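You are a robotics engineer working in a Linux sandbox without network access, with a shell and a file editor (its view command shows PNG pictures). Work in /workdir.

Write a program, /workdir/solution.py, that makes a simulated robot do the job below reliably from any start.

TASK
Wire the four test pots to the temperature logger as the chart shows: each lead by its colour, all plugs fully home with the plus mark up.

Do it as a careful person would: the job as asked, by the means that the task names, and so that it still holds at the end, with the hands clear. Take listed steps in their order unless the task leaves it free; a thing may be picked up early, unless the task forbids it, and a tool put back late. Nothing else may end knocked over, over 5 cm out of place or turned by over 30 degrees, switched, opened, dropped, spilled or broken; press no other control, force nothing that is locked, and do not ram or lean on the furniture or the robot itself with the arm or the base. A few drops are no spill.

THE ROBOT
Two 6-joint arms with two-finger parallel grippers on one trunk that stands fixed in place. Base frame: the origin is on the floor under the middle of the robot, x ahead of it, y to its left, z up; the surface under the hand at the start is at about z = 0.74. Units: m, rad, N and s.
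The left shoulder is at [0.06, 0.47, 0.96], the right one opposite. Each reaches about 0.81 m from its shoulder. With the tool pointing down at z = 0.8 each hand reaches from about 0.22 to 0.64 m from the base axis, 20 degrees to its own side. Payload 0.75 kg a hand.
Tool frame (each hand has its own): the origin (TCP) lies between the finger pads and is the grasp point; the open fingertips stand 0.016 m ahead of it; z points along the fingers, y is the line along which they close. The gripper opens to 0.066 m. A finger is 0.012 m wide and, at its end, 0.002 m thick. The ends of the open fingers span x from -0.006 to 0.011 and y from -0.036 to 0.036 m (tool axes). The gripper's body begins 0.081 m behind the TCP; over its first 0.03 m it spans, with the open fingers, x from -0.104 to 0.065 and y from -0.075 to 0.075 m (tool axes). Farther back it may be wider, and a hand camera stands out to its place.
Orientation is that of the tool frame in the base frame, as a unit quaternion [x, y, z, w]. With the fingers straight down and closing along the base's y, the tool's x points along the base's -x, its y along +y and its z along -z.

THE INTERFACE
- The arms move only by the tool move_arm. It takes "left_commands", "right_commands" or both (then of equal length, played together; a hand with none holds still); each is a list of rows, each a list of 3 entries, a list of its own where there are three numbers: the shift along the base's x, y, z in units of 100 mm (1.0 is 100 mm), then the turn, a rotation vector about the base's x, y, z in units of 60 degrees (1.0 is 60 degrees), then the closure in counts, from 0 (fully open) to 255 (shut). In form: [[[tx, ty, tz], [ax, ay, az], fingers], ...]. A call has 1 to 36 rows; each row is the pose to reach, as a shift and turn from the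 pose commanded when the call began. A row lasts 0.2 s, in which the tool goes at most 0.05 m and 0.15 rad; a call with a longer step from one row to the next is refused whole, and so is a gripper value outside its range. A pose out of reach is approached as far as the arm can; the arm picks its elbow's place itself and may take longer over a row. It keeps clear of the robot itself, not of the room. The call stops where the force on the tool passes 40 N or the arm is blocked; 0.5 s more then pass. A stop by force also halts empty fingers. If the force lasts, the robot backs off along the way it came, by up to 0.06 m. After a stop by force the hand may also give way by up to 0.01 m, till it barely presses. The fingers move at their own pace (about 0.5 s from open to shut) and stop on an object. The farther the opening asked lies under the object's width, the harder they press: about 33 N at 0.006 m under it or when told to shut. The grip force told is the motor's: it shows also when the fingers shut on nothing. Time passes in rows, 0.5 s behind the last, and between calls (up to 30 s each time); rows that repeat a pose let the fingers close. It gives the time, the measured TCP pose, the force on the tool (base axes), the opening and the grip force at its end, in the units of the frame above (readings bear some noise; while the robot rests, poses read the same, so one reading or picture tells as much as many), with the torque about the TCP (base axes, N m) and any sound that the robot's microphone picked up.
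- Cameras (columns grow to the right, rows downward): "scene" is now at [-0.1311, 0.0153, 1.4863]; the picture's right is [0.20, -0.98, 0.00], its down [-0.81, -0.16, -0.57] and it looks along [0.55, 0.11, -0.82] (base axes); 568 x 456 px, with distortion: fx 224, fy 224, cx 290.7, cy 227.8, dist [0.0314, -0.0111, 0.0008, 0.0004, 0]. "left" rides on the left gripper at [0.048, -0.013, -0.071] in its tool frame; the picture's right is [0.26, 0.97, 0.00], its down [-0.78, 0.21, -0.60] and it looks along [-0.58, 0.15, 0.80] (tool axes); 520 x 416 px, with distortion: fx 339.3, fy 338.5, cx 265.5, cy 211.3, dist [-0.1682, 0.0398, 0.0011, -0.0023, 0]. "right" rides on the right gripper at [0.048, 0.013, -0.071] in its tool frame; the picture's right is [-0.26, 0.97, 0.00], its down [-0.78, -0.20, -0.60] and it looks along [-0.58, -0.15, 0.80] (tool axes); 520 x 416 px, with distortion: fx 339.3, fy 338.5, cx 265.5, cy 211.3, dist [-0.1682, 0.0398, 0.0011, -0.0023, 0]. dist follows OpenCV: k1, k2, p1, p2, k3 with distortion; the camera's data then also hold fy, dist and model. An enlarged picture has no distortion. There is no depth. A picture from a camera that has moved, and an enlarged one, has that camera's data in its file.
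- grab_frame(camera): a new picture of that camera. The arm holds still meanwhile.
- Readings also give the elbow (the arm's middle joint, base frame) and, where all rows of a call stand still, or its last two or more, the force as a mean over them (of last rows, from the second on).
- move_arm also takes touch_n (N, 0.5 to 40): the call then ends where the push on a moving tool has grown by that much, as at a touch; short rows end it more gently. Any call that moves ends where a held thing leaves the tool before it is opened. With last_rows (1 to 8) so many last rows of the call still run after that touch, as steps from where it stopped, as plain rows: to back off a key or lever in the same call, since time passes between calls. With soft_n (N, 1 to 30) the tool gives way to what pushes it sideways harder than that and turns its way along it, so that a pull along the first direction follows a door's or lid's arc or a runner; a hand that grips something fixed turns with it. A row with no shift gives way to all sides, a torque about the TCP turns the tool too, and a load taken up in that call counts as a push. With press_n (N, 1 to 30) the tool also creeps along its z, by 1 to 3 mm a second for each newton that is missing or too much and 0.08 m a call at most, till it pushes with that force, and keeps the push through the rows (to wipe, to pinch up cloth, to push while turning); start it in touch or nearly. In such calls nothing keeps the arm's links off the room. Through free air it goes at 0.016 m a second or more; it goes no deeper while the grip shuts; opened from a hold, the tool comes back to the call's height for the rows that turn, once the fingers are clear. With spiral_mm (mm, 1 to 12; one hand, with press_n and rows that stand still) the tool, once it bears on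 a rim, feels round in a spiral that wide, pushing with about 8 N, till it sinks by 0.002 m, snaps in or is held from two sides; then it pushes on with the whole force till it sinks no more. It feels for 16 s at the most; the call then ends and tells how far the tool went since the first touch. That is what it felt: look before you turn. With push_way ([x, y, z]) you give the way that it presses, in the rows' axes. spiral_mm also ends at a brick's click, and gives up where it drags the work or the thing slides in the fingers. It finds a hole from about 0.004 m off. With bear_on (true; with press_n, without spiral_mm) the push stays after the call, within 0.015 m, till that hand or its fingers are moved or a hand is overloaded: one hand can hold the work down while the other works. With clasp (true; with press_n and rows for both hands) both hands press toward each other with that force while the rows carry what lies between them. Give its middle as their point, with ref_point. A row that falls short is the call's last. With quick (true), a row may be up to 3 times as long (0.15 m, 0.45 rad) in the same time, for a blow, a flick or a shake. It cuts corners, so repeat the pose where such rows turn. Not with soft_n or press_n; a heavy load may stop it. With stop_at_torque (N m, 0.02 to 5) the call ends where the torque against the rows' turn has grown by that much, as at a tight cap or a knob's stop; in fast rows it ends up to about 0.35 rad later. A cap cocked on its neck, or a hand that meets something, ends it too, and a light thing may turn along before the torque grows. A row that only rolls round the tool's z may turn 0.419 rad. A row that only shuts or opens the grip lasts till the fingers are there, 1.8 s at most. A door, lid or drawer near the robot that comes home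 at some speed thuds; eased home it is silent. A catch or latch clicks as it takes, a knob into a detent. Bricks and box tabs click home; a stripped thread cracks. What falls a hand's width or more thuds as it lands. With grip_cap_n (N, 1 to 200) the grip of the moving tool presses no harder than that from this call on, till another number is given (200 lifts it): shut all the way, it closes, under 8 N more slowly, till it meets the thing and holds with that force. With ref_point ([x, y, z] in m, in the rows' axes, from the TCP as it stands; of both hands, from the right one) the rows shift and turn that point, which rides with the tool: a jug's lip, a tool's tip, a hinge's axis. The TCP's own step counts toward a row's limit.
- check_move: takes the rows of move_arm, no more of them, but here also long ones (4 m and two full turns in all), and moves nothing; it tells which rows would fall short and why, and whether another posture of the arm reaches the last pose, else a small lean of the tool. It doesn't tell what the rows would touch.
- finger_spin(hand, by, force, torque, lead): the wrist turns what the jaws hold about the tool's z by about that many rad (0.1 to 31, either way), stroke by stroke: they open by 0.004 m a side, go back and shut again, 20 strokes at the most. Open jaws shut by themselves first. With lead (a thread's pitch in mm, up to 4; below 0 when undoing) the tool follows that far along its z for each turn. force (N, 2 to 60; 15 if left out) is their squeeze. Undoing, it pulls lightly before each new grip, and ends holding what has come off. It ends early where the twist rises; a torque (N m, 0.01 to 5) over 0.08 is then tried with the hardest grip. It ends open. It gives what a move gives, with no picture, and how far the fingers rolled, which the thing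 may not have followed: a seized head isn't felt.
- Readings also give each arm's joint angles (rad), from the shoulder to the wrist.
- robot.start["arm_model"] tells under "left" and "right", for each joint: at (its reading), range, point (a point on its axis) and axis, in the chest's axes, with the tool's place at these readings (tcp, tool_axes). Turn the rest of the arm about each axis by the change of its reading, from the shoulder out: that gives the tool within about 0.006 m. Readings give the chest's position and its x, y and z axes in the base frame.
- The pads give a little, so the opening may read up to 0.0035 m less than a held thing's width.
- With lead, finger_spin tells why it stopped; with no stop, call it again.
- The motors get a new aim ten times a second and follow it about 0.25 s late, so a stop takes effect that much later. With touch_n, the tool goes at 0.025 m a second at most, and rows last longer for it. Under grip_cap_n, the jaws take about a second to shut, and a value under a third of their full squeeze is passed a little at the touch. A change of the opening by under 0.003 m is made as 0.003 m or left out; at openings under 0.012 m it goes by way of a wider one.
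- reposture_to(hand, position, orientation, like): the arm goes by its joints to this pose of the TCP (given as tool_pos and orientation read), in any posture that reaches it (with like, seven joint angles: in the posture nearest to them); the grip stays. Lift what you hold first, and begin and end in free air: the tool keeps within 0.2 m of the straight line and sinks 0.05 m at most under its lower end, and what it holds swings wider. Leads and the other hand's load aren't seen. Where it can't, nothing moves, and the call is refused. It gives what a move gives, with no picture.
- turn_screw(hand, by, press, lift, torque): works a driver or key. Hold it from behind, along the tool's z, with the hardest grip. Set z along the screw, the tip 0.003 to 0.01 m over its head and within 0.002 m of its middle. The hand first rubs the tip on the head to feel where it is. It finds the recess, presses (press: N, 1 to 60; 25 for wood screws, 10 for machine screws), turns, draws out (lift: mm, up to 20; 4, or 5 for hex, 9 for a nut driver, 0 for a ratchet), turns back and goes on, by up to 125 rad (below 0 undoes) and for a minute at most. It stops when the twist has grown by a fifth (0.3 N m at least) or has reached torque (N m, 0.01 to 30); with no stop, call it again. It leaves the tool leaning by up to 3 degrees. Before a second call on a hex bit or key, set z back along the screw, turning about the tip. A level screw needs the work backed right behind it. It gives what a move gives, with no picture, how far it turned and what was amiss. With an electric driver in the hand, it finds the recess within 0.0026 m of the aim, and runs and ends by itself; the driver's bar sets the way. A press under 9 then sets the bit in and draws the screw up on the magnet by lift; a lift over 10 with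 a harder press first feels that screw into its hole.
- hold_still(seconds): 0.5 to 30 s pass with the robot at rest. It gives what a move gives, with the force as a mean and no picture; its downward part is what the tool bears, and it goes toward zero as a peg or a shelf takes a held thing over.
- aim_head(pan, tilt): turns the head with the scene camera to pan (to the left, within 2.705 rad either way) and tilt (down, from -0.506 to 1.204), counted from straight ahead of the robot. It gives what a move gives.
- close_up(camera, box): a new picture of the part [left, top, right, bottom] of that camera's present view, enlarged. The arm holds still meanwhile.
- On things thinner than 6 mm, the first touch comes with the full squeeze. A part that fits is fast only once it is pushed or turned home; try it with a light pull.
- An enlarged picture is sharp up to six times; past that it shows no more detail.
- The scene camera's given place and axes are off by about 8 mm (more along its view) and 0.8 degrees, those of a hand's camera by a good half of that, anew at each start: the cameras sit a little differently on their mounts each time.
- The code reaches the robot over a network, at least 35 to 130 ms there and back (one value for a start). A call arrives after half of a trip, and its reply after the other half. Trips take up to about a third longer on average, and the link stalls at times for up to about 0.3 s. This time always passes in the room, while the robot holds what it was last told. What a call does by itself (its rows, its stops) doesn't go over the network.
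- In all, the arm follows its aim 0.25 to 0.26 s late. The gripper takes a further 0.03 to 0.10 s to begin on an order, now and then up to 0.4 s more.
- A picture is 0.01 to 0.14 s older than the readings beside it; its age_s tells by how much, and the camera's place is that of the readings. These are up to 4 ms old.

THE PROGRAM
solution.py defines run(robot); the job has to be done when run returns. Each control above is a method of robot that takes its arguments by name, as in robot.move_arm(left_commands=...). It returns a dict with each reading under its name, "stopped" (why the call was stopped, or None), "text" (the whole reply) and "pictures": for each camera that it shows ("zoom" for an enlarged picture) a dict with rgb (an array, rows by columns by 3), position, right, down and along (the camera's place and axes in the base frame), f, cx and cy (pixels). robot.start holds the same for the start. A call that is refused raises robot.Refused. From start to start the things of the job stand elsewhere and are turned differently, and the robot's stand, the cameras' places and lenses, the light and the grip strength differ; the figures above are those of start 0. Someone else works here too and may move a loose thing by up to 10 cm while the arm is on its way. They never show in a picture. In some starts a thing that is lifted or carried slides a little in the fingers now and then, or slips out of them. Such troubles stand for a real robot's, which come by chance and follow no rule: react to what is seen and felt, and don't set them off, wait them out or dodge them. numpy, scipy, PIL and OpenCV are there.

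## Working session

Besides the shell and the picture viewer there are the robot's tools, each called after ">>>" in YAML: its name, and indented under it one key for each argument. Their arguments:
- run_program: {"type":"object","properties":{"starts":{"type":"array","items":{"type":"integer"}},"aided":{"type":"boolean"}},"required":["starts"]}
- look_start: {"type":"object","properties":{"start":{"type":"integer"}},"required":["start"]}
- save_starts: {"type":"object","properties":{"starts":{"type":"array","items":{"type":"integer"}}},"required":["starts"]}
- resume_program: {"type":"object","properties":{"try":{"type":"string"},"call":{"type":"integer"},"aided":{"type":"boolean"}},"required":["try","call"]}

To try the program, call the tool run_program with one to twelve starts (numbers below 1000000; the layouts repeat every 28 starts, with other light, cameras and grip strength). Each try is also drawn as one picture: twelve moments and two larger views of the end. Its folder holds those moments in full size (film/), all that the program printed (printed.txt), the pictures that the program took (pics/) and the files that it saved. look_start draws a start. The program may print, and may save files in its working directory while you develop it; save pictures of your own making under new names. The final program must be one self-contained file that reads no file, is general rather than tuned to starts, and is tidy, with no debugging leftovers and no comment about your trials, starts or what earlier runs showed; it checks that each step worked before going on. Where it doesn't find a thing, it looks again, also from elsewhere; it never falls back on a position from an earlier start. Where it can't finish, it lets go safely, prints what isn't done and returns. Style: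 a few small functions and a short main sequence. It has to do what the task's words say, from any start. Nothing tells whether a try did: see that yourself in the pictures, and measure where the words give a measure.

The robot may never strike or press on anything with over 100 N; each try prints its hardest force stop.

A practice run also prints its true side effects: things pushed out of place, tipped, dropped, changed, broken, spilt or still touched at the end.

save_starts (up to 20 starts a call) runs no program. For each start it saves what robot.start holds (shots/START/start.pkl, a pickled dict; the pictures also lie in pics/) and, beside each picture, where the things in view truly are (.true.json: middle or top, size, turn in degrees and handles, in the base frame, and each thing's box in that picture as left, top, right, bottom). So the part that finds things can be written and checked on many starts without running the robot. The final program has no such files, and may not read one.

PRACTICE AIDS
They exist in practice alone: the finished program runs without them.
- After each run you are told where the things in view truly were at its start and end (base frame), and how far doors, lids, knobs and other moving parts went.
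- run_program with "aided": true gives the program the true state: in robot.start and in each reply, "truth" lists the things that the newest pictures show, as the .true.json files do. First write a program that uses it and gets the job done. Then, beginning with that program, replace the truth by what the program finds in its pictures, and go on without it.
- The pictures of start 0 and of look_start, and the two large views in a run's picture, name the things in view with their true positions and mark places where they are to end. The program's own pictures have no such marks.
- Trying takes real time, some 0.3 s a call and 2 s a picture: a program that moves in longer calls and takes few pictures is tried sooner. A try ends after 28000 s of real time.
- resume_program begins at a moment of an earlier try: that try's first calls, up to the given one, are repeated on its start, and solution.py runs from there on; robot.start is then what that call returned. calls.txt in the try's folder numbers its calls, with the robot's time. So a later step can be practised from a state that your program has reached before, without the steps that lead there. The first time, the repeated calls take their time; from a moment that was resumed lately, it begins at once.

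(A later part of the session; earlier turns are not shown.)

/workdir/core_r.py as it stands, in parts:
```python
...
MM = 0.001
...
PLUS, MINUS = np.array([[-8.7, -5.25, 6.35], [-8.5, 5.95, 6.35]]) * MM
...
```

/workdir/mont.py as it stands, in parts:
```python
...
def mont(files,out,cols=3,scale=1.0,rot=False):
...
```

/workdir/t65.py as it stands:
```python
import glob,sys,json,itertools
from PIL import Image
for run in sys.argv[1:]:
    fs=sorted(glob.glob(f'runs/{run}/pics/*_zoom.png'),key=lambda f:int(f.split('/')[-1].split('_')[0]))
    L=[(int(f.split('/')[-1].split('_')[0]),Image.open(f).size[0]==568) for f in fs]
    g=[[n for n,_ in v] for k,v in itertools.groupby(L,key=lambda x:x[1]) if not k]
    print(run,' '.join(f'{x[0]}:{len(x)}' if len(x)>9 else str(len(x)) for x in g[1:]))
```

>>> run_program:
  starts: [560,561,564,567,569,570,573,584,586,613]

```text
start 560: the program ran to its end; ended at 1244 s after 963 calls; force stops 5, the hardest at 40 N; side effects: none; picture: runs/049_start560/film.png
truly, at the start (base frame, m): yellow lead middle [0.346, 0.286, 0.742]; yellow plug middle [0.456, 0.306, 0.746], turned -98.0 degrees; yellow plug middle [0.446, 0.237, 0.746], turned -98.0 degrees; green lead middle [0.266, -0.255, 0.742]; green plug middle [0.352, -0.184, 0.746], turned -69.0 degrees; green plug middle [0.378, -0.249, 0.746], turned -69.0 degrees; orange lead middle [0.263, 0.395, 0.743]; orange plug middle [0.344, 0.465, 0.746], turned -60.0 degrees; orange plug middle [0.355, 0.433, 0.746], turned -52.0 degrees; purple lead middle [0.365, 0.081, 0.742]; purple plug middle [0.476, 0.094, 0.746], turned -102.0 degrees; purple plug middle [0.462, 0.026, 0.746], turned -102.0 degrees
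truly, at the end (base frame, m): yellow lead middle [0.427, 0.215, 0.755]; yellow plug middle [0.512, 0.39, 0.78], turned -90.0 degrees; yellow plug middle [0.511, 0.055, 0.78], turned -89.0 degrees; green lead middle [0.405, 0.214, 0.756]; green plug middle [0.512, 0.275, 0.78], turned -90.0 degrees; green plug middle [0.512, 0.155, 0.78], turned -90.0 degrees; orange lead middle [0.404, -0.056, 0.756]; orange plug middle [0.512, 0.005, 0.78], turned -90.0 degrees; orange plug middle [0.512, -0.115, 0.78], turned -90.0 degrees; purple lead middle [0.421, -0.06, 0.753]; purple plug middle [0.512, 0.105, 0.78], turned -90.0 degrees; purple plug middle [0.512, -0.23, 0.78], turned -89.0 degrees
trying again: the left arm stopped in row 1 (left hand): the force on the tool passed its limit at 40 N (the readings are from after the stop); the commanded pose is now the measured one
trying again: the left arm can't reach its goal
trying again: the left arm stopped in row 3 (left hand): the force on the tool passed its limit at 40 N (the readings are from after the stop); the commanded pose is now the measured one
all eight plugs are home

start 561: the program ran to its end; ended at 749 s after 541 calls; force stops 0; side effects: none; picture: runs/049_start561/film.png
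truly, at the start (base frame, m): yellow lead middle [0.281, 0.156, 0.742]; yellow plug middle [0.392, 0.154, 0.746], turned -109.0 degrees; yellow plug middle [0.369, 0.088, 0.746], turned -109.0 degrees; green lead middle [0.252, -0.281, 0.742]; green plug middle [0.339, -0.211, 0.746], turned -70.0 degrees; green plug middle [0.364, -0.276, 0.746], turned -70.0 degrees; orange lead middle [0.234, 0.322, 0.74]; orange plug middle [0.34, 0.358, 0.746], turned -89.0 degrees; orange plug middle [0.341, 0.288, 0.746], turned -89.0 degrees; purple lead middle [0.359, -0.112, 0.742]; purple plug middle [0.445, -0.086, 0.746], turned -65.0 degrees; purple plug middle [0.475, -0.15, 0.746], turned -65.0 degrees
truly, at the end (base frame, m): yellow lead middle [0.42, 0.172, 0.753]; yellow plug middle [0.512, 0.34, 0.78], turned -91.0 degrees; yellow plug middle [0.512, 0.005, 0.78], turned -91.0 degrees; green lead middle [0.406, 0.166, 0.755]; green plug middle [0.512, 0.225, 0.78], turned -90.0 degrees; green plug middle [0.512, 0.105, 0.78], turned -90.0 degrees; orange lead middle [0.404, -0.105, 0.756]; orange plug middle [0.511, -0.045, 0.78], turned -91.0 degrees; orange plug middle [0.512, -0.165, 0.78], turned -90.0 degrees; purple lead middle [0.418, -0.106, 0.756]; purple plug middle [0.512, 0.055, 0.78], turned -90.0 degrees; purple plug middle [0.512, -0.28, 0.78], turned -90.0 degrees
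all eight plugs are home

start 564: the program ran to its end; ended at 788 s after 564 calls; force stops 0; side effects: none; picture: runs/049_start564/film.png
truly, at the start (base frame, m): yellow lead middle [0.353, 0.098, 0.743]; yellow plug middle [0.462, 0.12, 0.746], turned -97.0 degrees; yellow plug middle [0.454, 0.05, 0.746], turned -98.0 degrees; green lead middle [0.261, -0.271, 0.742]; green plug middle [0.362, -0.223, 0.746], turned -83.0 degrees; green plug middle [0.37, -0.293, 0.746], turned -83.0 degrees; orange lead middle [0.248, 0.368, 0.742]; orange plug middle [0.359, 0.37, 0.746], turned -107.0 degrees; orange plug middle [0.339, 0.303, 0.746], turned -107.0 degrees; purple lead middle [0.328, -0.051, 0.743]; purple plug middle [0.439, -0.038, 0.746], turned -101.0 degrees; purple plug middle [0.426, -0.106, 0.746], turned -101.0 degrees
truly, at the end (base frame, m): yellow lead middle [0.42, 0.17, 0.753]; yellow plug middle [0.512, 0.341, 0.78], turned -91.0 degrees; yellow plug middle [0.512, 0.005, 0.78], turned -91.0 degrees; green lead middle [0.405, 0.163, 0.755]; green plug middle [0.512, 0.225, 0.78], turned -90.0 degrees; green plug middle [0.512, 0.105, 0.78], turned -90.0 degrees; orange lead middle [0.405, -0.106, 0.755]; orange plug middle [0.512, -0.045, 0.78], turned -90.0 degrees; orange plug middle [0.512, -0.165, 0.78], turned -90.0 degrees; purple lead middle [0.42, -0.109, 0.754]; purple plug middle [0.512, 0.055, 0.78], turned -90.0 degrees; purple plug middle [0.512, -0.28, 0.78], turned -91.0 degrees
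all eight plugs are home

start 567: the program ran to its end; ended at 893 s after 631 calls; force stops 0; side effects: none; picture: runs/049_start567/film.png
truly, at the start (base frame, m): yellow lead middle [0.339, 0.0, 0.743]; yellow plug middle [0.401, 0.092, 0.746], turned -55.0 degrees; yellow plug middle [0.449, 0.039, 0.746], turned -55.0 degrees; green lead middle [0.324, -0.336, 0.742]; green plug middle [0.392, -0.248, 0.746], turned -56.0 degrees; green plug middle [0.431, -0.306, 0.746], turned -56.0 degrees; orange lead middle [0.383, 0.266, 0.742]; orange plug middle [0.459, 0.348, 0.746], turned -61.0 degrees; orange plug middle [0.492, 0.286, 0.746], turned -61.0 degrees; purple lead middle [0.376, -0.104, 0.743]; purple plug middle [0.486, -0.068, 0.746], turned -86.0 degrees; purple plug middle [0.48, -0.135, 0.746], turned -88.0 degrees
truly, at the end (base frame, m): yellow lead middle [0.419, 0.173, 0.754]; yellow plug middle [0.511, 0.34, 0.78], turned -90.0 degrees; yellow plug middle [0.512, 0.005, 0.78], turned -90.0 degrees; green lead middle [0.405, 0.167, 0.755]; green plug middle [0.512, 0.225, 0.78], turned -90.0 degrees; green plug middle [0.512, 0.105, 0.78], turned -90.0 degrees; orange lead middle [0.405, -0.106, 0.756]; orange plug middle [0.512, -0.045, 0.78], turned -90.0 degrees; orange plug middle [0.512, -0.165, 0.78], turned -90.0 degrees; purple lead middle [0.42, -0.11, 0.754]; purple plug middle [0.512, 0.055, 0.78], turned -90.0 degrees; purple plug middle [0.512, -0.28, 0.78], turned -90.0 degrees
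all eight plugs are home

start 569: the program ran to its end; ended at 941 s after 671 calls; force stops 0; side effects: none; picture: runs/049_start569/film.png
truly, at the start (base frame, m): yellow lead middle [0.283, 0.196, 0.743]; yellow plug middle [0.392, 0.221, 0.747], turned -95.0 degrees; yellow plug middle [0.385, 0.151, 0.746], turned -95.0 degrees; green lead middle [0.371, -0.392, 0.742]; green plug middle [0.438, -0.303, 0.746], turned -55.0 degrees; green plug middle [0.478, -0.36, 0.746], turned -55.0 degrees; orange lead middle [0.319, 0.346, 0.743]; orange plug middle [0.411, 0.409, 0.746], turned -74.0 degrees; orange plug middle [0.431, 0.342, 0.746], turned -74.0 degrees; purple lead middle [0.269, -0.051, 0.742]; purple plug middle [0.38, -0.04, 0.746], turned -102.0 degrees; purple plug middle [0.365, -0.108, 0.746], turned -102.0 degrees
truly, at the end (base frame, m): yellow lead middle [0.42, 0.175, 0.753]; yellow plug middle [0.512, 0.34, 0.78], turned -90.0 degrees; yellow plug middle [0.512, 0.005, 0.78], turned -90.0 degrees; green lead middle [0.405, 0.168, 0.755]; green plug middle [0.512, 0.225, 0.78], turned -91.0 degrees; green plug middle [0.512, 0.105, 0.78], turned -90.0 degrees; orange lead middle [0.404, -0.101, 0.756]; orange plug middle [0.512, -0.045, 0.78], turned -90.0 degrees; orange plug middle [0.512, -0.165, 0.78], turned -90.0 degrees; purple lead middle [0.42, -0.111, 0.754]; purple plug middle [0.512, 0.055, 0.78], turned -90.0 degrees; purple plug middle [0.512, -0.28, 0.78], turned -90.0 degrees
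all eight plugs are home

start 570: the program ran to its end; ended at 863 s after 629 calls; force stops 0; side effects: none; picture: runs/049_start570/film.png
truly, at the start (base frame, m): yellow lead middle [0.331, 0.071, 0.743]; yellow plug middle [0.414, 0.147, 0.746], turned -66.0 degrees; yellow plug middle [0.442, 0.083, 0.746], turned -66.0 degrees; green lead middle [0.257, -0.274, 0.742]; green plug middle [0.358, -0.225, 0.746], turned -83.0 degrees; green plug middle [0.366, -0.295, 0.746], turned -83.0 degrees; orange lead middle [0.313, 0.401, 0.742]; orange plug middle [0.424, 0.416, 0.746], turned -101.0 degrees; orange plug middle [0.411, 0.348, 0.746], turned -101.0 degrees; purple lead middle [0.308, -0.008, 0.743]; purple plug middle [0.415, 0.024, 0.747], turned -91.0 degrees; purple plug middle [0.414, -0.046, 0.746], turned -91.0 degrees
truly, at the end (base frame, m): yellow lead middle [0.419, 0.176, 0.754]; yellow plug middle [0.512, 0.34, 0.78], turned -91.0 degrees; yellow plug middle [0.512, 0.006, 0.78], turned -92.0 degrees; green lead middle [0.405, 0.167, 0.755]; green plug middle [0.512, 0.225, 0.78], turned -91.0 degrees; green plug middle [0.512, 0.105, 0.78], turned -89.0 degrees; orange lead middle [0.404, -0.106, 0.756]; orange plug middle [0.512, -0.045, 0.78], turned -90.0 degrees; orange plug middle [0.512, -0.165, 0.78], turned -90.0 degrees; purple lead middle [0.42, -0.11, 0.754]; purple plug middle [0.512, 0.055, 0.78], turned -90.0 degrees; purple plug middle [0.512, -0.28, 0.78], turned -90.0 degrees
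all eight plugs are home

start 573: the program ran to its end; ended at 898 s after 660 calls; force stops 0; side effects: none; picture: runs/049_start573/film.png
truly, at the start (base frame, m): yellow lead middle [0.322, 0.278, 0.744]; yellow plug middle [0.434, 0.254, 0.746], turned -115.0 degrees; yellow plug middle [0.395, 0.197, 0.746], turned -123.0 degrees; green lead middle [0.264, -0.228, 0.742]; green plug middle [0.372, -0.253, 0.746], turned -121.0 degrees; green plug middle [0.336, -0.312, 0.746], turned -121.0 degrees; orange lead middle [0.344, 0.451, 0.743]; orange plug middle [0.456, 0.465, 0.746], turned -102.0 degrees; orange plug middle [0.436, 0.394, 0.746], turned -98.0 degrees; purple lead middle [0.31, -0.123, 0.742]; purple plug middle [0.422, -0.117, 0.746], turned -105.0 degrees; purple plug middle [0.404, -0.184, 0.746], turned -105.0 degrees; wiring chart middle [0.796, 0.129, 0.903], turned -97.0 degrees
truly, at the end (base frame, m): yellow lead middle [0.419, 0.175, 0.754]; yellow plug middle [0.512, 0.34, 0.78], turned -90.0 degrees; yellow plug middle [0.512, 0.006, 0.78], turned -91.0 degrees; green lead middle [0.405, 0.163, 0.755]; green plug middle [0.512, 0.225, 0.78], turned -91.0 degrees; green plug middle [0.512, 0.105, 0.78], turned -90.0 degrees; orange lead middle [0.404, -0.098, 0.755]; orange plug middle [0.512, -0.045, 0.78], turned -90.0 degrees; orange plug middle [0.512, -0.165, 0.78], turned -90.0 degrees; purple lead middle [0.42, -0.111, 0.754]; purple plug middle [0.512, 0.055, 0.78], turned -90.0 degrees; purple plug middle [0.512, -0.28, 0.78], turned -90.0 degrees
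all eight plugs are home

start 584: the program ran to its end; ended at 1058 s after 871 calls; force stops 0; side effects: none; picture: runs/049_start584/film.png
truly, at the start (base frame, m): yellow lead middle [0.271, 0.269, 0.742]; yellow plug middle [0.369, 0.321, 0.746], turned -80.0 degrees; yellow plug middle [0.381, 0.253, 0.746], turned -80.0 degrees; green lead middle [0.262, -0.178, 0.742]; green plug middle [0.361, -0.126, 0.746], turned -81.0 degrees; green plug middle [0.372, -0.195, 0.746], turned -81.0 degrees; orange lead middle [0.312, 0.574, 0.742]; orange plug middle [0.418, 0.539, 0.746], turned -127.0 degrees; orange plug middle [0.376, 0.483, 0.746], turned -127.0 degrees; purple lead middle [0.286, 0.097, 0.743]; purple plug middle [0.381, 0.156, 0.746], turned -78.0 degrees; purple plug middle [0.398, 0.088, 0.746], turned -77.0 degrees
truly, at the end (base frame, m): yellow lead middle [0.37, 0.272, 0.754]; yellow plug middle [0.462, 0.44, 0.78], turned -91.0 degrees; yellow plug middle [0.462, 0.106, 0.78], turned -91.0 degrees; green lead middle [0.355, 0.263, 0.755]; green plug middle [0.462, 0.325, 0.78], turned -91.0 degrees; green plug middle [0.462, 0.205, 0.78], turned -91.0 degrees; orange lead middle [0.354, -0.002, 0.756]; orange plug middle [0.462, 0.055, 0.78], turned -91.0 degrees; orange plug middle [0.462, -0.065, 0.78], turned -90.0 degrees; purple lead middle [0.37, -0.013, 0.754]; purple plug middle [0.462, 0.155, 0.78], turned -90.0 degrees; purple plug middle [0.462, -0.18, 0.78], turned -90.0 degrees
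trying again: the logger's front is not in view
trying again: the logger's front is not in view
trying again: the purple plug did not go into CH 2
trying again: the socket's holes are not in view
trying again: the socket's holes are not in view
trying again: the socket's holes are not in view
trying again: the socket's holes are not in view
all eight plugs are home

start 586: the program ran to its end; ended at 1254 s after 897 calls; force stops 3, the hardest at 40 N; side effects: none; picture: runs/049_start586/film.png
truly, at the start (base frame, m): yellow lead middle [0.365, 0.16, 0.742]; yellow plug middle [0.474, 0.135, 0.746], turned -121.0 degrees; yellow plug middle [0.438, 0.075, 0.746], turned -121.0 degrees; green lead middle [0.282, -0.299, 0.743]; green plug middle [0.382, -0.256, 0.746], turned -85.0 degrees; green plug middle [0.391, -0.325, 0.746], turned -84.0 degrees; orange lead middle [0.399, 0.464, 0.742]; orange plug middle [0.506, 0.432, 0.746], turned -125.0 degrees; orange plug middle [0.466, 0.375, 0.746], turned -125.0 degrees; purple lead middle [0.283, -0.139, 0.743]; purple plug middle [0.38, -0.083, 0.746], turned -78.0 degrees; purple plug middle [0.395, -0.151, 0.746], turned -79.0 degrees
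truly, at the end (base frame, m): yellow lead middle [0.42, 0.171, 0.754]; yellow plug middle [0.512, 0.34, 0.78], turned -91.0 degrees; yellow plug middle [0.512, 0.006, 0.78], turned -91.0 degrees; green lead middle [0.406, 0.159, 0.755]; green plug middle [0.512, 0.225, 0.78], turned -90.0 degrees; green plug middle [0.512, 0.105, 0.78], turned -90.0 degrees; orange lead middle [0.404, -0.105, 0.755]; orange plug middle [0.512, -0.045, 0.78], turned -90.0 degrees; orange plug middle [0.512, -0.165, 0.78], turned -90.0 degrees; purple lead middle [0.421, -0.109, 0.754]; purple plug middle [0.512, 0.056, 0.78], turned -91.0 degrees; purple plug middle [0.512, -0.28, 0.78], turned -90.0 degrees
trying again: the right arm can't reach its goal
trying again: the purple plug did not go into CH 2
all eight plugs are home

start 613: the program ran to its end; ended at 758 s after 552 calls; force stops 0; side effects: none; picture: runs/049_start613/film.png
truly, at the start (base frame, m): yellow lead middle [0.345, 0.065, 0.743]; yellow plug middle [0.452, 0.099, 0.746], turned -90.0 degrees; yellow plug middle [0.451, 0.029, 0.747], turned -90.0 degrees; green lead middle [0.249, -0.315, 0.742]; green plug middle [0.361, -0.313, 0.746], turned -107.0 degrees; green plug middle [0.34, -0.38, 0.746], turned -107.0 degrees; orange lead middle [0.289, 0.262, 0.742]; orange plug middle [0.401, 0.256, 0.746], turned -111.0 degrees; orange plug middle [0.375, 0.191, 0.746], turned -111.0 degrees; purple lead middle [0.349, -0.069, 0.743]; purple plug middle [0.46, -0.073, 0.746], turned -111.0 degrees; purple plug middle [0.436, -0.138, 0.746], turned -111.0 degrees
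truly, at the end (base frame, m): yellow lead middle [0.421, 0.118, 0.754]; yellow plug middle [0.512, 0.29, 0.78], turned -90.0 degrees; yellow plug middle [0.512, -0.046, 0.78], turned -88.0 degrees; green lead middle [0.405, 0.117, 0.755]; green plug middle [0.512, 0.175, 0.78], turned -90.0 degrees; green plug middle [0.512, 0.056, 0.78], turned -91.0 degrees; orange lead middle [0.405, -0.155, 0.756]; orange plug middle [0.512, -0.095, 0.78], turned -90.0 degrees; orange plug middle [0.512, -0.215, 0.78], turned -89.0 degrees; purple lead middle [0.419, -0.162, 0.754]; purple plug middle [0.512, 0.004, 0.78], turned -89.0 degrees; purple plug middle [0.512, -0.331, 0.78], turned -89.0 degrees
all eight plugs are home
```

```bash
cd /workdir; head -36 runs/049_start584/calls.txt | awk '{printf "%s:%s ",$1,$4}'; echo; python t65.py 049_start584 049_start560 049_start586; python - <<'E'
import glob,cv2,mont
fs=sorted(glob.glob('runs/049_start584/pics/*_zoom.png'),key=lambda f:int(f.split('/')[-1].split('_')[0]))
ims=[]
for f in fs[:12]:
    im=cv2.imread(f)
    if im.shape[1]==520: im=im[::-1,::-1].copy()
    cv2.putText(im,f.split('/')[-1][:3],(3,14),0,0.5,(0,0,255),1); ims.append(im)
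mont.mont(ims,'v/a.png',4,0.75)
E
```

```text
1:move_arm 2:grab_frame 3:move_arm 4:grab_frame 5:move_arm 6:move_arm 7:grab_frame 8:move_arm 9:grab_frame 10:move_arm 11:aim_head 12:grab_frame 13:close_up 14:close_up 15:close_up 16:close_up 17:close_up 18:move_arm 19:close_up 20:move_arm 21:move_arm 22:close_up 23:move_arm 24:close_up 25:move_arm 26:close_up 27:move_arm 28:close_up 29:close_up 30:close_up 31:move_arm 32:close_up 33:move_arm 34:close_up 35:move_arm 36:move_arm 
049_start584 40:24 4 4 9 4 9 9 432:12 4 4 4 8 4 9 4 9 768:19 866:12
049_start560 4 9 4 4 9 5 253:18 363:12 4 9 9 4 4 4 628:18 9 802:21 3 9
049_start586 4 4 9 9 4 4 4 4 4 5 4 4 4 9 9 532:24 688:13 9 4 4 9 9
```

View /workdir/v/a.png

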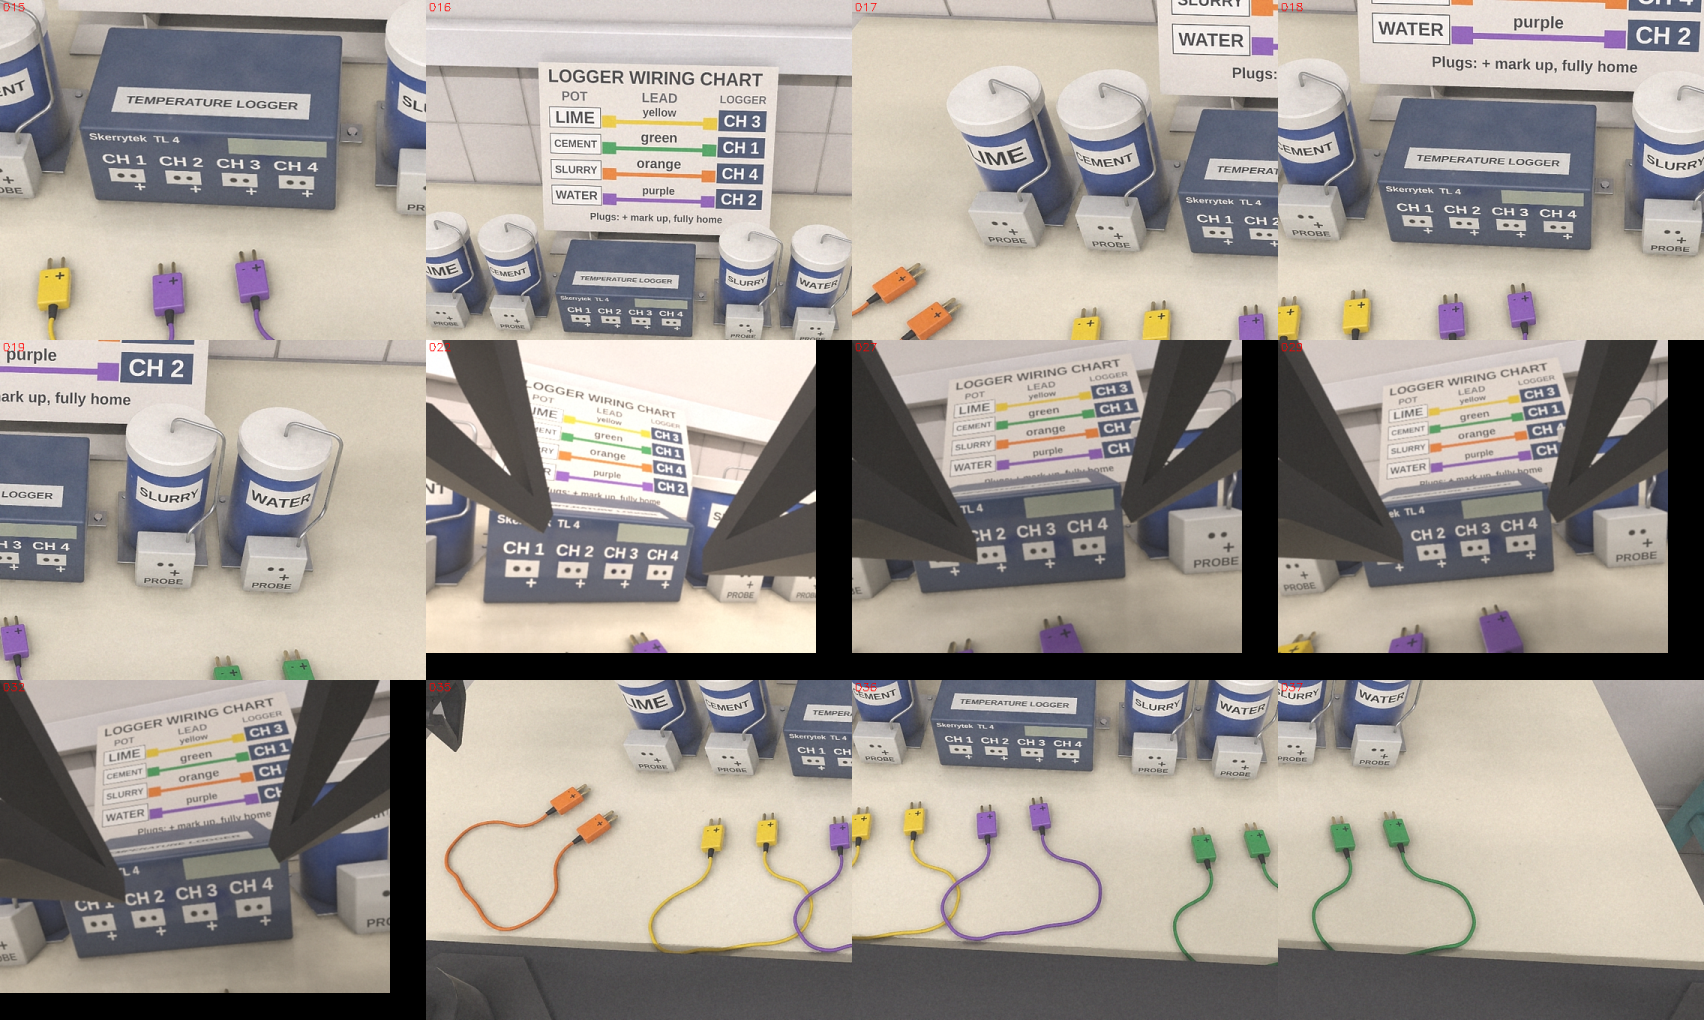

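```bash
cd /workdir && cmp solution.py core_r.py && echo same && wc -l solution.py && grep -n "MINUS" solution.py; grep -n "def size_up" -A45 solution.py; grep -n "def get_bearings" -A50 solution.py
```

```text
same
1411 solution.py
30:PLUS, MINUS = np.array([[-8.7, -5.25, 6.35], [-8.5, 5.95, 6.35]]) * MM
1369:def size_up(robot, arms):
1370-    """Finds the sockets, reads the chart and relates both arms to them."""
1371-    for arm in arms:
1372-        arm.calibrate()
1373-        arm.park()
1374-    bench = first_to_work(lambda gaze: Bench(robot, gaze), GAZES)
1375-    for arm in arms:
1376-        first_to_work(lambda back: get_bearings(arm, bench, back), (0.125, 0.15, 0.11))
1377-        arm.park()
1378-    return bench
1379-
1380-
1381-def wire_up(arms, bench, leads):
1382-    """Makes one move after the other, and looks at the table again after each."""
1383-    planner = Planner(arms, bench, leads)
1384-    planner.survey()
1385-    for move in itertools.islice(iter(planner.next_move, None), MOST_MOVES):
1386-        arm = arms[move.side]
1387-        try:
1388-            move_plug(arm, bench, move)
1389-            move.lead.failures[:], planner.under = 0, move.under
1390-        except Setback as setback:
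1391-            print(f"trying again: {setback}")
1392-            move.lead.failures[move.end, move.side, move.tilt] += 1
1393-            set_aside(arm, bench)
1394-        first_to_work(let_go, 3 * [arm])
1395-        planner.survey()
1396-
1397-
1398-def run(robot):
1399-    arms, bench, leads = [Arm(robot, side) for side in ("left", "right")], None, []
1400-    try:
1401-        bench = size_up(robot, arms)
1402-        leads = [Lead(bench, colour) for colour in bench.chart]
1403-        wire_up(arms, bench, leads)
1404-    except Exception as trouble:
1405-        print(f"broken off: {trouble}")
1406-        for arm in arms:
1407-            with contextlib.suppress(Exception):
1408-                set_aside(arm, bench)
1409-                let_go(arm)
1410-    still_open = sorted(set(ROW) - {lead.names[end] for lead in leads for end in lead.home})
1411-    print(f"not done: no plug is home in {', '.join(still_open)}" if still_open else "all eight plugs are home")
847:def get_bearings(arm, bench, back):
848-    """Looks at the whole logger with the hand camera, to relate this arm to the head camera."""
849-    side = np.sign(arm.points[1, 1])
850-    stand = bench.row @ frame((-back, 0.035 * side, 0.10), (0, 0, -15 * DEG * side))
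851-    arm.move(stand @ frame(turn=(0, 135 * DEG, 0)), pace=0.03)
852-    socket = bench.sockets["CH 2"]
853-    seen = find_logger(arm.zoom(socket[:3, 3], 1), socket, 80, (20, 4))
854-    arm.shift = arm.level(seen, socket) @ inv(socket)
855-
856-
857-def sight_plug(arm, guess, colour):
858-    """The pose of a plug that lies under the hand."""
859-    x, y, _ = middle = apply(guess, MIDDLE)
860-    view = arm.zoom(middle, 1.4)
861-    grid = table_grid((x - 0.06, x + 0.06), (y - 0.06, y + 0.06), 1.5 * MM) + [0, 0, middle[2] - TABLE - BODY[2] / 2]
862-    plugs = spot_plugs(view.sample, grid, colour, yaw(guess) + np.arange(-15, 16, 5) * DEG)
863-    misses = [norm(apply(plug, MIDDLE) - middle) for plug in plugs]
864-    if min(misses, default=np.inf) > 0.04:
865-        raise Setback(f"the {colour} plug is not where it was")
866-    seen, plus = fit_plug(view, plugs[np.argmin(misses)], colour, (8, 8, 5, 2, 2, 6))
867-    if not plus:
868-        raise Setback(f"the {colour} plug doesn't show its plus mark")
869-    return frame(apply(seen, MIDDLE), (0, 0, yaw(seen))) @ frame(-MIDDLE)
870-
871-
872-def sight_held(arm, colour):
873-    """Finds how the plug sits in the fingers; gives the picture that shows it."""
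874-    view = arm.zoom(apply(arm.pose @ arm.held, (0.004, 0, 0.004)), 1.6)
875-    plug, plus = fit_plug(view, arm.pose @ arm.held, colour, (3, 1, 2, 1, 5, 1))
876-    if not plus:
877-        raise Setback(f"the {colour} plug sits badly in the fingers")
878-    arm.held = inv(arm.pose) @ plug
879-    view.cover(apply(plug, np.vstack([SHELL, [(PIN, y, 2.5 * MM) for y in (-0.008, 0.008)]])))
880-    return view
881-
882-
883-def hover(arm, plug, colour, hold):
884-    """Brings the fingers just over a plug and gives its pose; they narrow above the leads that hang from sockets."""
885-    arm.move(plug @ frame((-0.01, 0, 0.05)) @ hold, pace=0.03)
886-    plug = sight_plug(arm, plug, colour)
887-    arm.move(raised(plug, SOCKET_HEIGHT) @ hold)
888-    plug = sight_plug(arm, plug, colour)
889-    arm.open_to(NARROW_GAP)
890-    arm.move(raised(plug, 0.02) @ hold)
891-    return sight_plug(arm, plug, colour)
892-
893-
894-def flanked(arm, plug, colour):
895-    """Whether another lead lies against a side of the plug, while there is room for the fingers behind it."""
896-    view = arm.zoom(apply(plug, MIDDLE), 1.4)
897-    return taken_up(view, plug, colour, LANE) > max(0.2, 2 * taken_up(view, plug, colour, RIM - [RUN_UP, 0, 0]))
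```

```bash
cd /workdir && ls -d */ | head -30; ls -d tries/* 2>/dev/null | tail -25; find . -maxdepth 3 -type d -name "*584*"
```

```text
__pycache__/
claims/
fits/
pics/
runs/
shots/
start0/
v/
./runs/049_start584
```

```bash
cd /workdir && grep -n "def find_logger" -A48 solution.py; grep -n "def first_to_work" -A14 solution.py; sed -n 1,75p solution.py
```

```text
324:def find_logger(view, guess, reach, doubt):
325-    """The pose of CH 2; as the channels look alike, the marks of all four have to bear it out."""
326-    pose, _ = find_socket(view, guess, "CH 2", reach, doubt)
327-    for name in ("CH 2", "CH 1", "CH 3"):
328-        with contextlib.suppress(Setback):
329-            seen, count = find_socket(view, pose @ frame((0, ROW[name] - ROW["CH 2"], 0)), "CH 2", 12, doubt)
330-            if count > 3 * len(CHANNEL_MARKS):
331-                return seen
332-    raise Setback("the logger's front is not in view")
333-
334-
335-def fit_holes(view, guess, doubt):
336-    """The socket's pose from as much of its holes' rims as the pins leave in view."""
337-    holes = np.array(HOLES)
338-
339-    def misfit(pose, points):
340-        eye, points = apply(inv(pose), view.pose[:3, 3]), apply(inv(pose), points)
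341-        on_face = (eye + (points - eye) * eye[0] / (eye[0] - points[:, :1]))[:, 1:] / MM
342-        return (norm(on_face[:, None] - holes[:, :2], axis=2) - np.sqrt(holes[:, 2] / np.pi)).min(1)
343-
344-    pose = guess
345-    with contextlib.suppress(Setback):
346-        pose = spot_holes(view, guess, holes, 10)
347-    grid = face_grid(pose, (-12, 12), (-6.5, 6.5), 0.2)
348-    red = cv2.GaussianBlur(view.sample(grid)[..., 0].astype(np.float32), (0, 0), 1.2)
349-    clear = ndimage.binary_erosion(view.sample(grid, view.clear), iterations=2)
350-    dark = ndimage.binary_fill_holes(red < 0.66 * np.percentile(red * clear, 85))
351-    labels, _, _, sizes = blobs(dark & clear)
352-    rims = grid[np.r_[False, sizes[:, 0] < 60][labels] & ~ndimage.binary_erosion(dark)]
353-    for reach in (3, 1.5, 0.6):
354-        rim = rims[abs(misfit(pose, rims)) < reach]
355-        if len(rim) < 35:
356-            raise Setback("the socket's holes are hidden")
357-        pose = refine(guess, lambda p: misfit(p, rim) / reach, doubt, pose)
358-    return pose
359-
360-
361-# ---------------------------------------------------------------- plugs
362-
363-def rounded_body(radius=1.9 * MM):
364-    ways = np.array([way for way in itertools.product((0, 0.5, 1), repeat=3) if max(way) == 1])
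365-    corner = BODY / 2 - radius + radius * ways / norm(ways, axis=1)[:, None]
366-    return np.vstack([corner * signs for signs in itertools.product((1, -1), repeat=3)]) - [BODY[0] / 2, 0, 0]
367-
368-
369-SHELL = rounded_body()
370-MIDDLE = np.array([-BODY[0] / 2, 0, 0])
371-
372-
91:def first_to_work(step, choices):
92-    """Tries a step with one choice after the other until it works out."""
93-    for choice in choices[:-1]:
94-        try:
95-            return step(choice)
96-        except Setback as setback:
97-            print(f"trying again: {setback}")
98-    return step(choices[-1])
99-
100-
101-# ---------------------------------------------------------------- geometry
102-
103-def frame(shift=(0, 0, 0), turn=(0, 0, 0)):
104-    pose = np.eye(4)
105-    pose[:3, :3] = cv2.Rodrigues(np.array(turn, float))[0]
"""Wires the four test pots to the temperature logger as the chart shows.

The head camera reads the chart and maps the leads. A planner then orders the moves so that
the leads don't tangle, and each plug is taken, lined up by the hand camera and pressed home.

Plug and socket frames: x is the way of insertion, y left, z up; the origin lies
between the pins (holes) on the mating face, so both frames coincide when a plug is home.
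"""
import collections
import contextlib
import itertools
import re

import cv2
import numpy as np
from numpy.linalg import inv, norm
from scipy import ndimage, sparse
from scipy.optimize import least_squares
from scipy.sparse.csgraph import dijkstra
from scipy.spatial.transform import Rotation

MM = 0.001
DEG = np.pi / 180
TABLE = 0.74
GRID = 2 * MM

# Plugs: body size, marks on the top face; per colour its hue, hue range and least saturation.
BODY = np.array([34.3, 25.2, 12.7]) * MM
PIN, TAIL = 14.5 * MM, 48 * MM
PLUS, MINUS = np.array([[-8.7, -5.25, 6.35], [-8.5, 5.95, 6.35]]) * MM
COLOURS = {"orange": (22, 12, 0.45), "yellow": (49, 12, 0.40),
           "green": (131, 35, 0.20), "purple": (275, 28, 0.18)}

# Leads: length, the widest span of their plugs, and the headings along the loop that they make at rest.
LEAD, SPAN = 0.45, 0.385
HALF_LOOP = np.array([-14, -54, -60, -30, 10, 40, 76, 89, 89]) * DEG
LOOP = np.r_[HALF_LOOP, np.pi - HALF_LOOP[::-1]]

# A loose plug is turned outward by its lead: from these spans on, to these headings.
TURNING_SPANS, TURNS = [0.21, 0.27, 0.32], np.array([35, 55, 75, -75, -55, -35]) * DEG

# Nearer to the robot than this, a loose plug must not be shoved on toward the table's edge.
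SAFE_FROM_EDGE = 0.34

# Sockets: place along the row, and printed marks as (y, z, area, dark) in mm.
SOCKET_HEIGHT = 40 * MM
ROW = {"pot 1": 0.310, "pot 2": 0.195, "CH 1": 0.075, "CH 2": 0.025,
       "CH 3": -0.025, "CH 4": -0.075, "pot 3": -0.195, "pot 4": -0.310}
HOLES = [(5.5, 0, 28, 1), (-5.5, 0, 21, 1)]
CHANNEL_MARKS = HOLES + [(-9.55, -14.9, 34, 0), (14.0, 21.75, 57, 0), (1.05, 21.8, 68, 0)]
POT_MARKS = HOLES + [(-10.55, -13.45, 34, 1), (17.95, -27.3, 27, 1), (9.55, -27.7, 32, 1),
                     (0.35, -28.0, 31, 1), (-8.3, -28.05, 35, 1), (-16.05, -28.0, 27, 1)]

# From how far a socket is first looked at, and where the pins are aimed in one attempt after the other, as (y, z).
STAND_OFF = 0.09
AIMS = np.array([(0, 0.2), (0, 0.9), (0, -0.6), (0.8, 0.4), (-0.8, 0.4), (0, 1.4)]) * MM

# Hand (tool frame): the fingertip's lowest corner, one finger's wedge, the edges of the body.
FINGERTIP = np.array([0.0105, 0, 0.016])
FINGER = np.array([(x, y, 0.016) for x in (-0.006, 0.011) for y in (0.0008, 0.003)]
                  + [(x, y, -0.02) for x in (-0.009, 0.017) for y in (0.0016, 0.015)])
HAND = np.array(list(itertools.product((-0.104, -0.05, 0, 0.065), (-0.075, 0, 0.075), (-0.081, -0.111))))
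FULL_GAP, NARROW_GAP, BOOT_GAP = 0.066, 0.035, 0.022

# Grasps: how far the hand may lean, and the fingertips' height over the table, as a rule and next to a cord.
TILTS = np.array([2, 8, 13, 18, 22, 26, 30, 33, 36, 39, 42]) * DEG
LOW_TIPS, HIGH_TIPS = 1.8 * MM, 4.5 * MM

# The lane for a finger beside a plug, the plug's rim there, and how far back a finger comes down if its lane is taken.
LANE, RIM = (np.array(list(itertools.product((-26, -6), ys, (0, 7)))) * MM for ys in ((12.6, 18.5), (6, 12)))
RUN_UP = 0.032

# Arm: lengths of upper arm, forearm and hand; per joint half the dead band of its friction (rad) and its stiffness.
PLATFORM = 0.165
UPPER_ARM, FOREARM, WRIST = 0.306, 0.300, 0.200
```

```bash
cd /workdir && ls runs/049_start584 runs/049_start584/pics | head -50; head -20 runs/049_start584/printed.txt; head -40 runs/049_start584/calls.txt; echo; grep -l "logger's front\|trying again: .*CH 2 " runs/04*/printed.txt | head -30; ls -t v | head
```

```text
runs/049_start584:
calls.txt
film
film.png
pics
printed.txt
solution.py

runs/049_start584/pics:
000_left.json
000_left.png
000_right.json
000_right.png
000_scene.json
000_scene.png
002_left.json
002_left.png
004_left.json
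004_left.png
008_right.json
008_right.png
011_right.json
011_right.png
014_scene.json
014_scene.png
015_zoom.json
015_zoom.png
016_zoom.json
016_zoom.png
017_zoom.json
017_zoom.png
018_zoom.json
018_zoom.png
019_zoom.json
019_zoom.png
022_zoom.json
022_zoom.png
027_zoom.json
027_zoom.png
029_zoom.json
029_zoom.png
032_zoom.json
032_zoom.png
035_zoom.json
035_zoom.png
036_zoom.json
036_zoom.png
037_zoom.json
037_zoom.png
040_zoom.json
trying again: the logger's front is not in view
trying again: the logger's front is not in view
trying again: the purple plug did not go into CH 2
trying again: the socket's holes are not in view
trying again: the socket's holes are not in view
trying again: the socket's holes are not in view
trying again: the socket's holes are not in view
all eight plugs are home
1 2.4 s move_arm
2 2.5 s grab_frame
3 4.3 s move_arm
4 4.3 s grab_frame
5 6.6 s move_arm
6 9.8 s move_arm
7 9.9 s grab_frame
8 11.9 s move_arm
9 12.0 s grab_frame
10 14.2 s move_arm
11 15.5 s aim_head
12 15.6 s grab_frame
13 15.8 s close_up
14 16.6 s close_up
15 16.7 s close_up
16 16.8 s close_up
17 16.9 s close_up
18 21.0 s move_arm
19 21.1 s close_up
20 26.4 s move_arm
21 31.9 s move_arm
22 32.0 s close_up
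23 34.7 s move_arm
24 34.8 s close_up
25 37.5 s move_arm
26 37.5 s close_up
27 43.7 s move_arm
28 44.8 s close_up
29 44.9 s close_up
30 44.9 s close_up
31 59.9 s move_arm
32 60.0 s close_up
33 61.2 s move_arm
34 61.3 s close_up
35 62.4 s move_arm
36 63.6 s move_arm
37 63.7 s close_up
38 64.9 s move_arm
39 65.7 s move_arm
40 66.5 s move_arm

runs/049_start584/printed.txt
a.png
b.png
m2.png
m1.png
m0.png
m.png
a.jpg
c.png
sc24.png
sc18.png
```

```bash
cd /workdir && python -c "
import cv2,numpy as np
ims=[cv2.resize(cv2.imread(f'runs/049_start584/pics/{n}_zoom.png'),(520,416)) for n in ('022','027','029','032')]
cv2.imwrite('v/a.png',np.vstack([np.hstack(ims[:2]),np.hstack(ims[2:])]))
"; grep -l "logger's front" runs/*/printed.txt | wc -l;  grep -c "logger's front" runs/*/printed.txt | grep -v ":0"
```

```text
1
runs/049_start584/printed.txt:2
```

View /workdir/v/a.png

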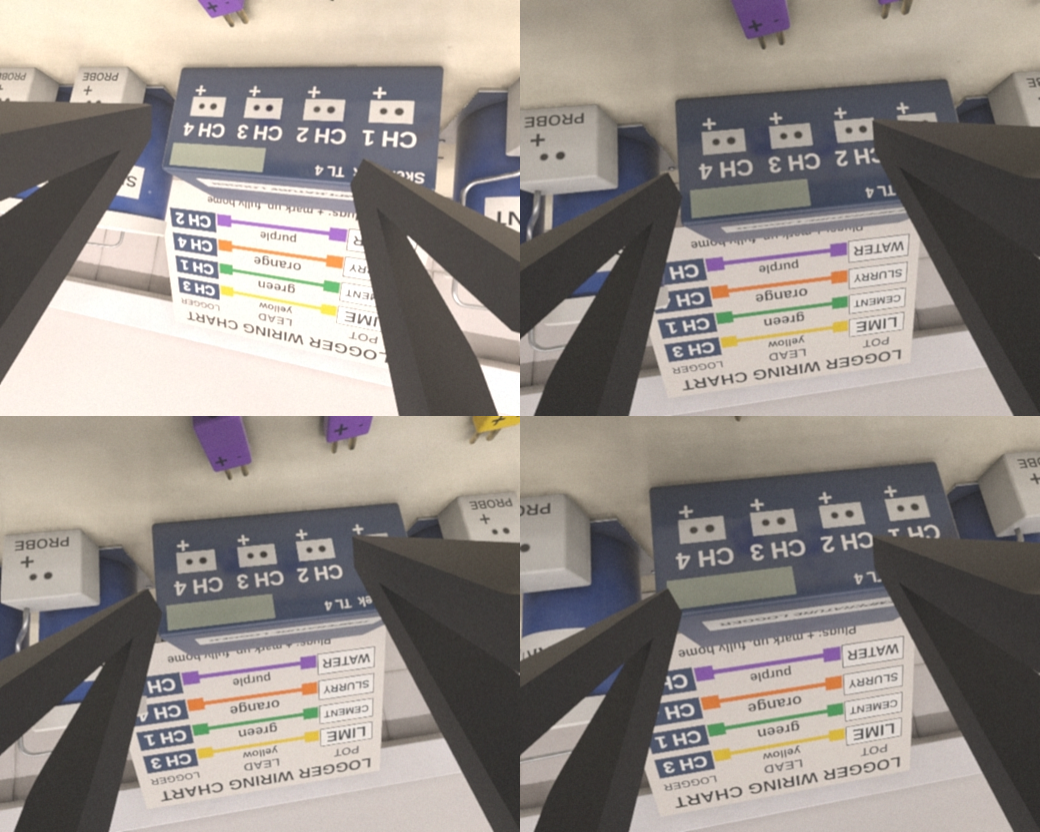

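```bash
cd /workdir && python - <<'E'
s=open('core_r.py').read()
a="(0.125, 0.15, 0.11))"; assert s.count(a)==1
s=s.replace(a,"(0.125, 0.11, 0.09, 0.15))")
a="PLUS, MINUS = np.array([[-8.7, -5.25, 6.35], [-8.5, 5.95, 6.35]]) * MM"; assert s.count(a)==1
s=s.replace(a,"PLUS = np.array([-8.7, -5.25, 6.35]) * MM")
for f in ('solution.py','core.py','core_s.py'): open(f,'w').write(s)
E
diff core_r.py solution.py; python - <<'E'
import ast,re,sys
sys.path.insert(0,'/workdir')
s=open('/workdir/solution.py').read()
t=ast.parse(s)
names=set()
for n in t.body:
    if isinstance(n,(ast.FunctionDef,ast.ClassDef)): names.add(n.name)
    if isinstance(n,ast.Assign):
        for x in n.targets:
            for y in ast.walk(x):
                if isinstance(y,ast.Name): names.add(y.id)
print('unused:',[n for n in names if len(re.findall(r'\b'+n+r'\b',s))<2])
import solution, core_r, numpy as np
print(np.allclose(solution.PLUS,core_r.PLUS), solution.PLUS.shape, core_r.PLUS.shape)
E
grep -n "open(\|truth\|pickle\|imwrite" solution.py; ls runs | grep -E "start(61[6-9]|6[2-4][0-9])"; ls *.py
```

```text
30c30
< PLUS, MINUS = np.array([[-8.7, -5.25, 6.35], [-8.5, 5.95, 6.35]]) * MM
---
> PLUS = np.array([-8.7, -5.25, 6.35]) * MM
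1376c1376
<         first_to_work(lambda back: get_bearings(arm, bench, back), (0.125, 0.15, 0.11))
---
>         first_to_work(lambda back: get_bearings(arm, bench, back), (0.125, 0.11, 0.09, 0.15))
unused: []
True (3,) (3,)
a22.py
a25.py
ba.py
ba2.py
col.py
core.py
core_a.py
core_c.py
core_d.py
core_e.py
core_f.py
core_g.py
core_h.py
core_i.py
core_j.py
core_k.py
core_l.py
core_m.py
core_n.py
core_o.py
core_p.py
core_q.py
core_r.py
core_s.py
dbg.py
dev.py
edit1.py
exp1.py
exp2.py
exp3.py
exp4.py
exp5.py
exp6.py
kin.py
meas.py
mkset.py
mont.py
pfit.py
rec.py
res.py
short.py
snaps.py
solution.py
stub.py
sv.py
t1.py
t10.py
t11.py
t12.py
t13.py
t14.py
t15.py
t16.py
t17.py
t18.py
t19.py
t2.py
t20.py
t21.py
t22.py
t23.py
t24.py
t25.py
t26.py
t27.py
t28.py
t29.py
t3.py
t30.py
t31.py
t32.py
t33.py
t34.py
t35.py
t36.py
t37.py
t38.py
t39.py
t4.py
t40.py
t41.py
t42.py
t43.py
t44.py
t45.py
t46.py
t47.py
t48.py
t49.py
t5.py
t50.py
t51.py
t52.py
t53.py
t54.py
t55.py
t56.py
t57.py
t58.py
t59.py
t6.py
t60.py
t61.py
t62.py
t63.py
t64.py
t65.py
t7.py
t8.py
t9.py
tips.py
tr.py
```

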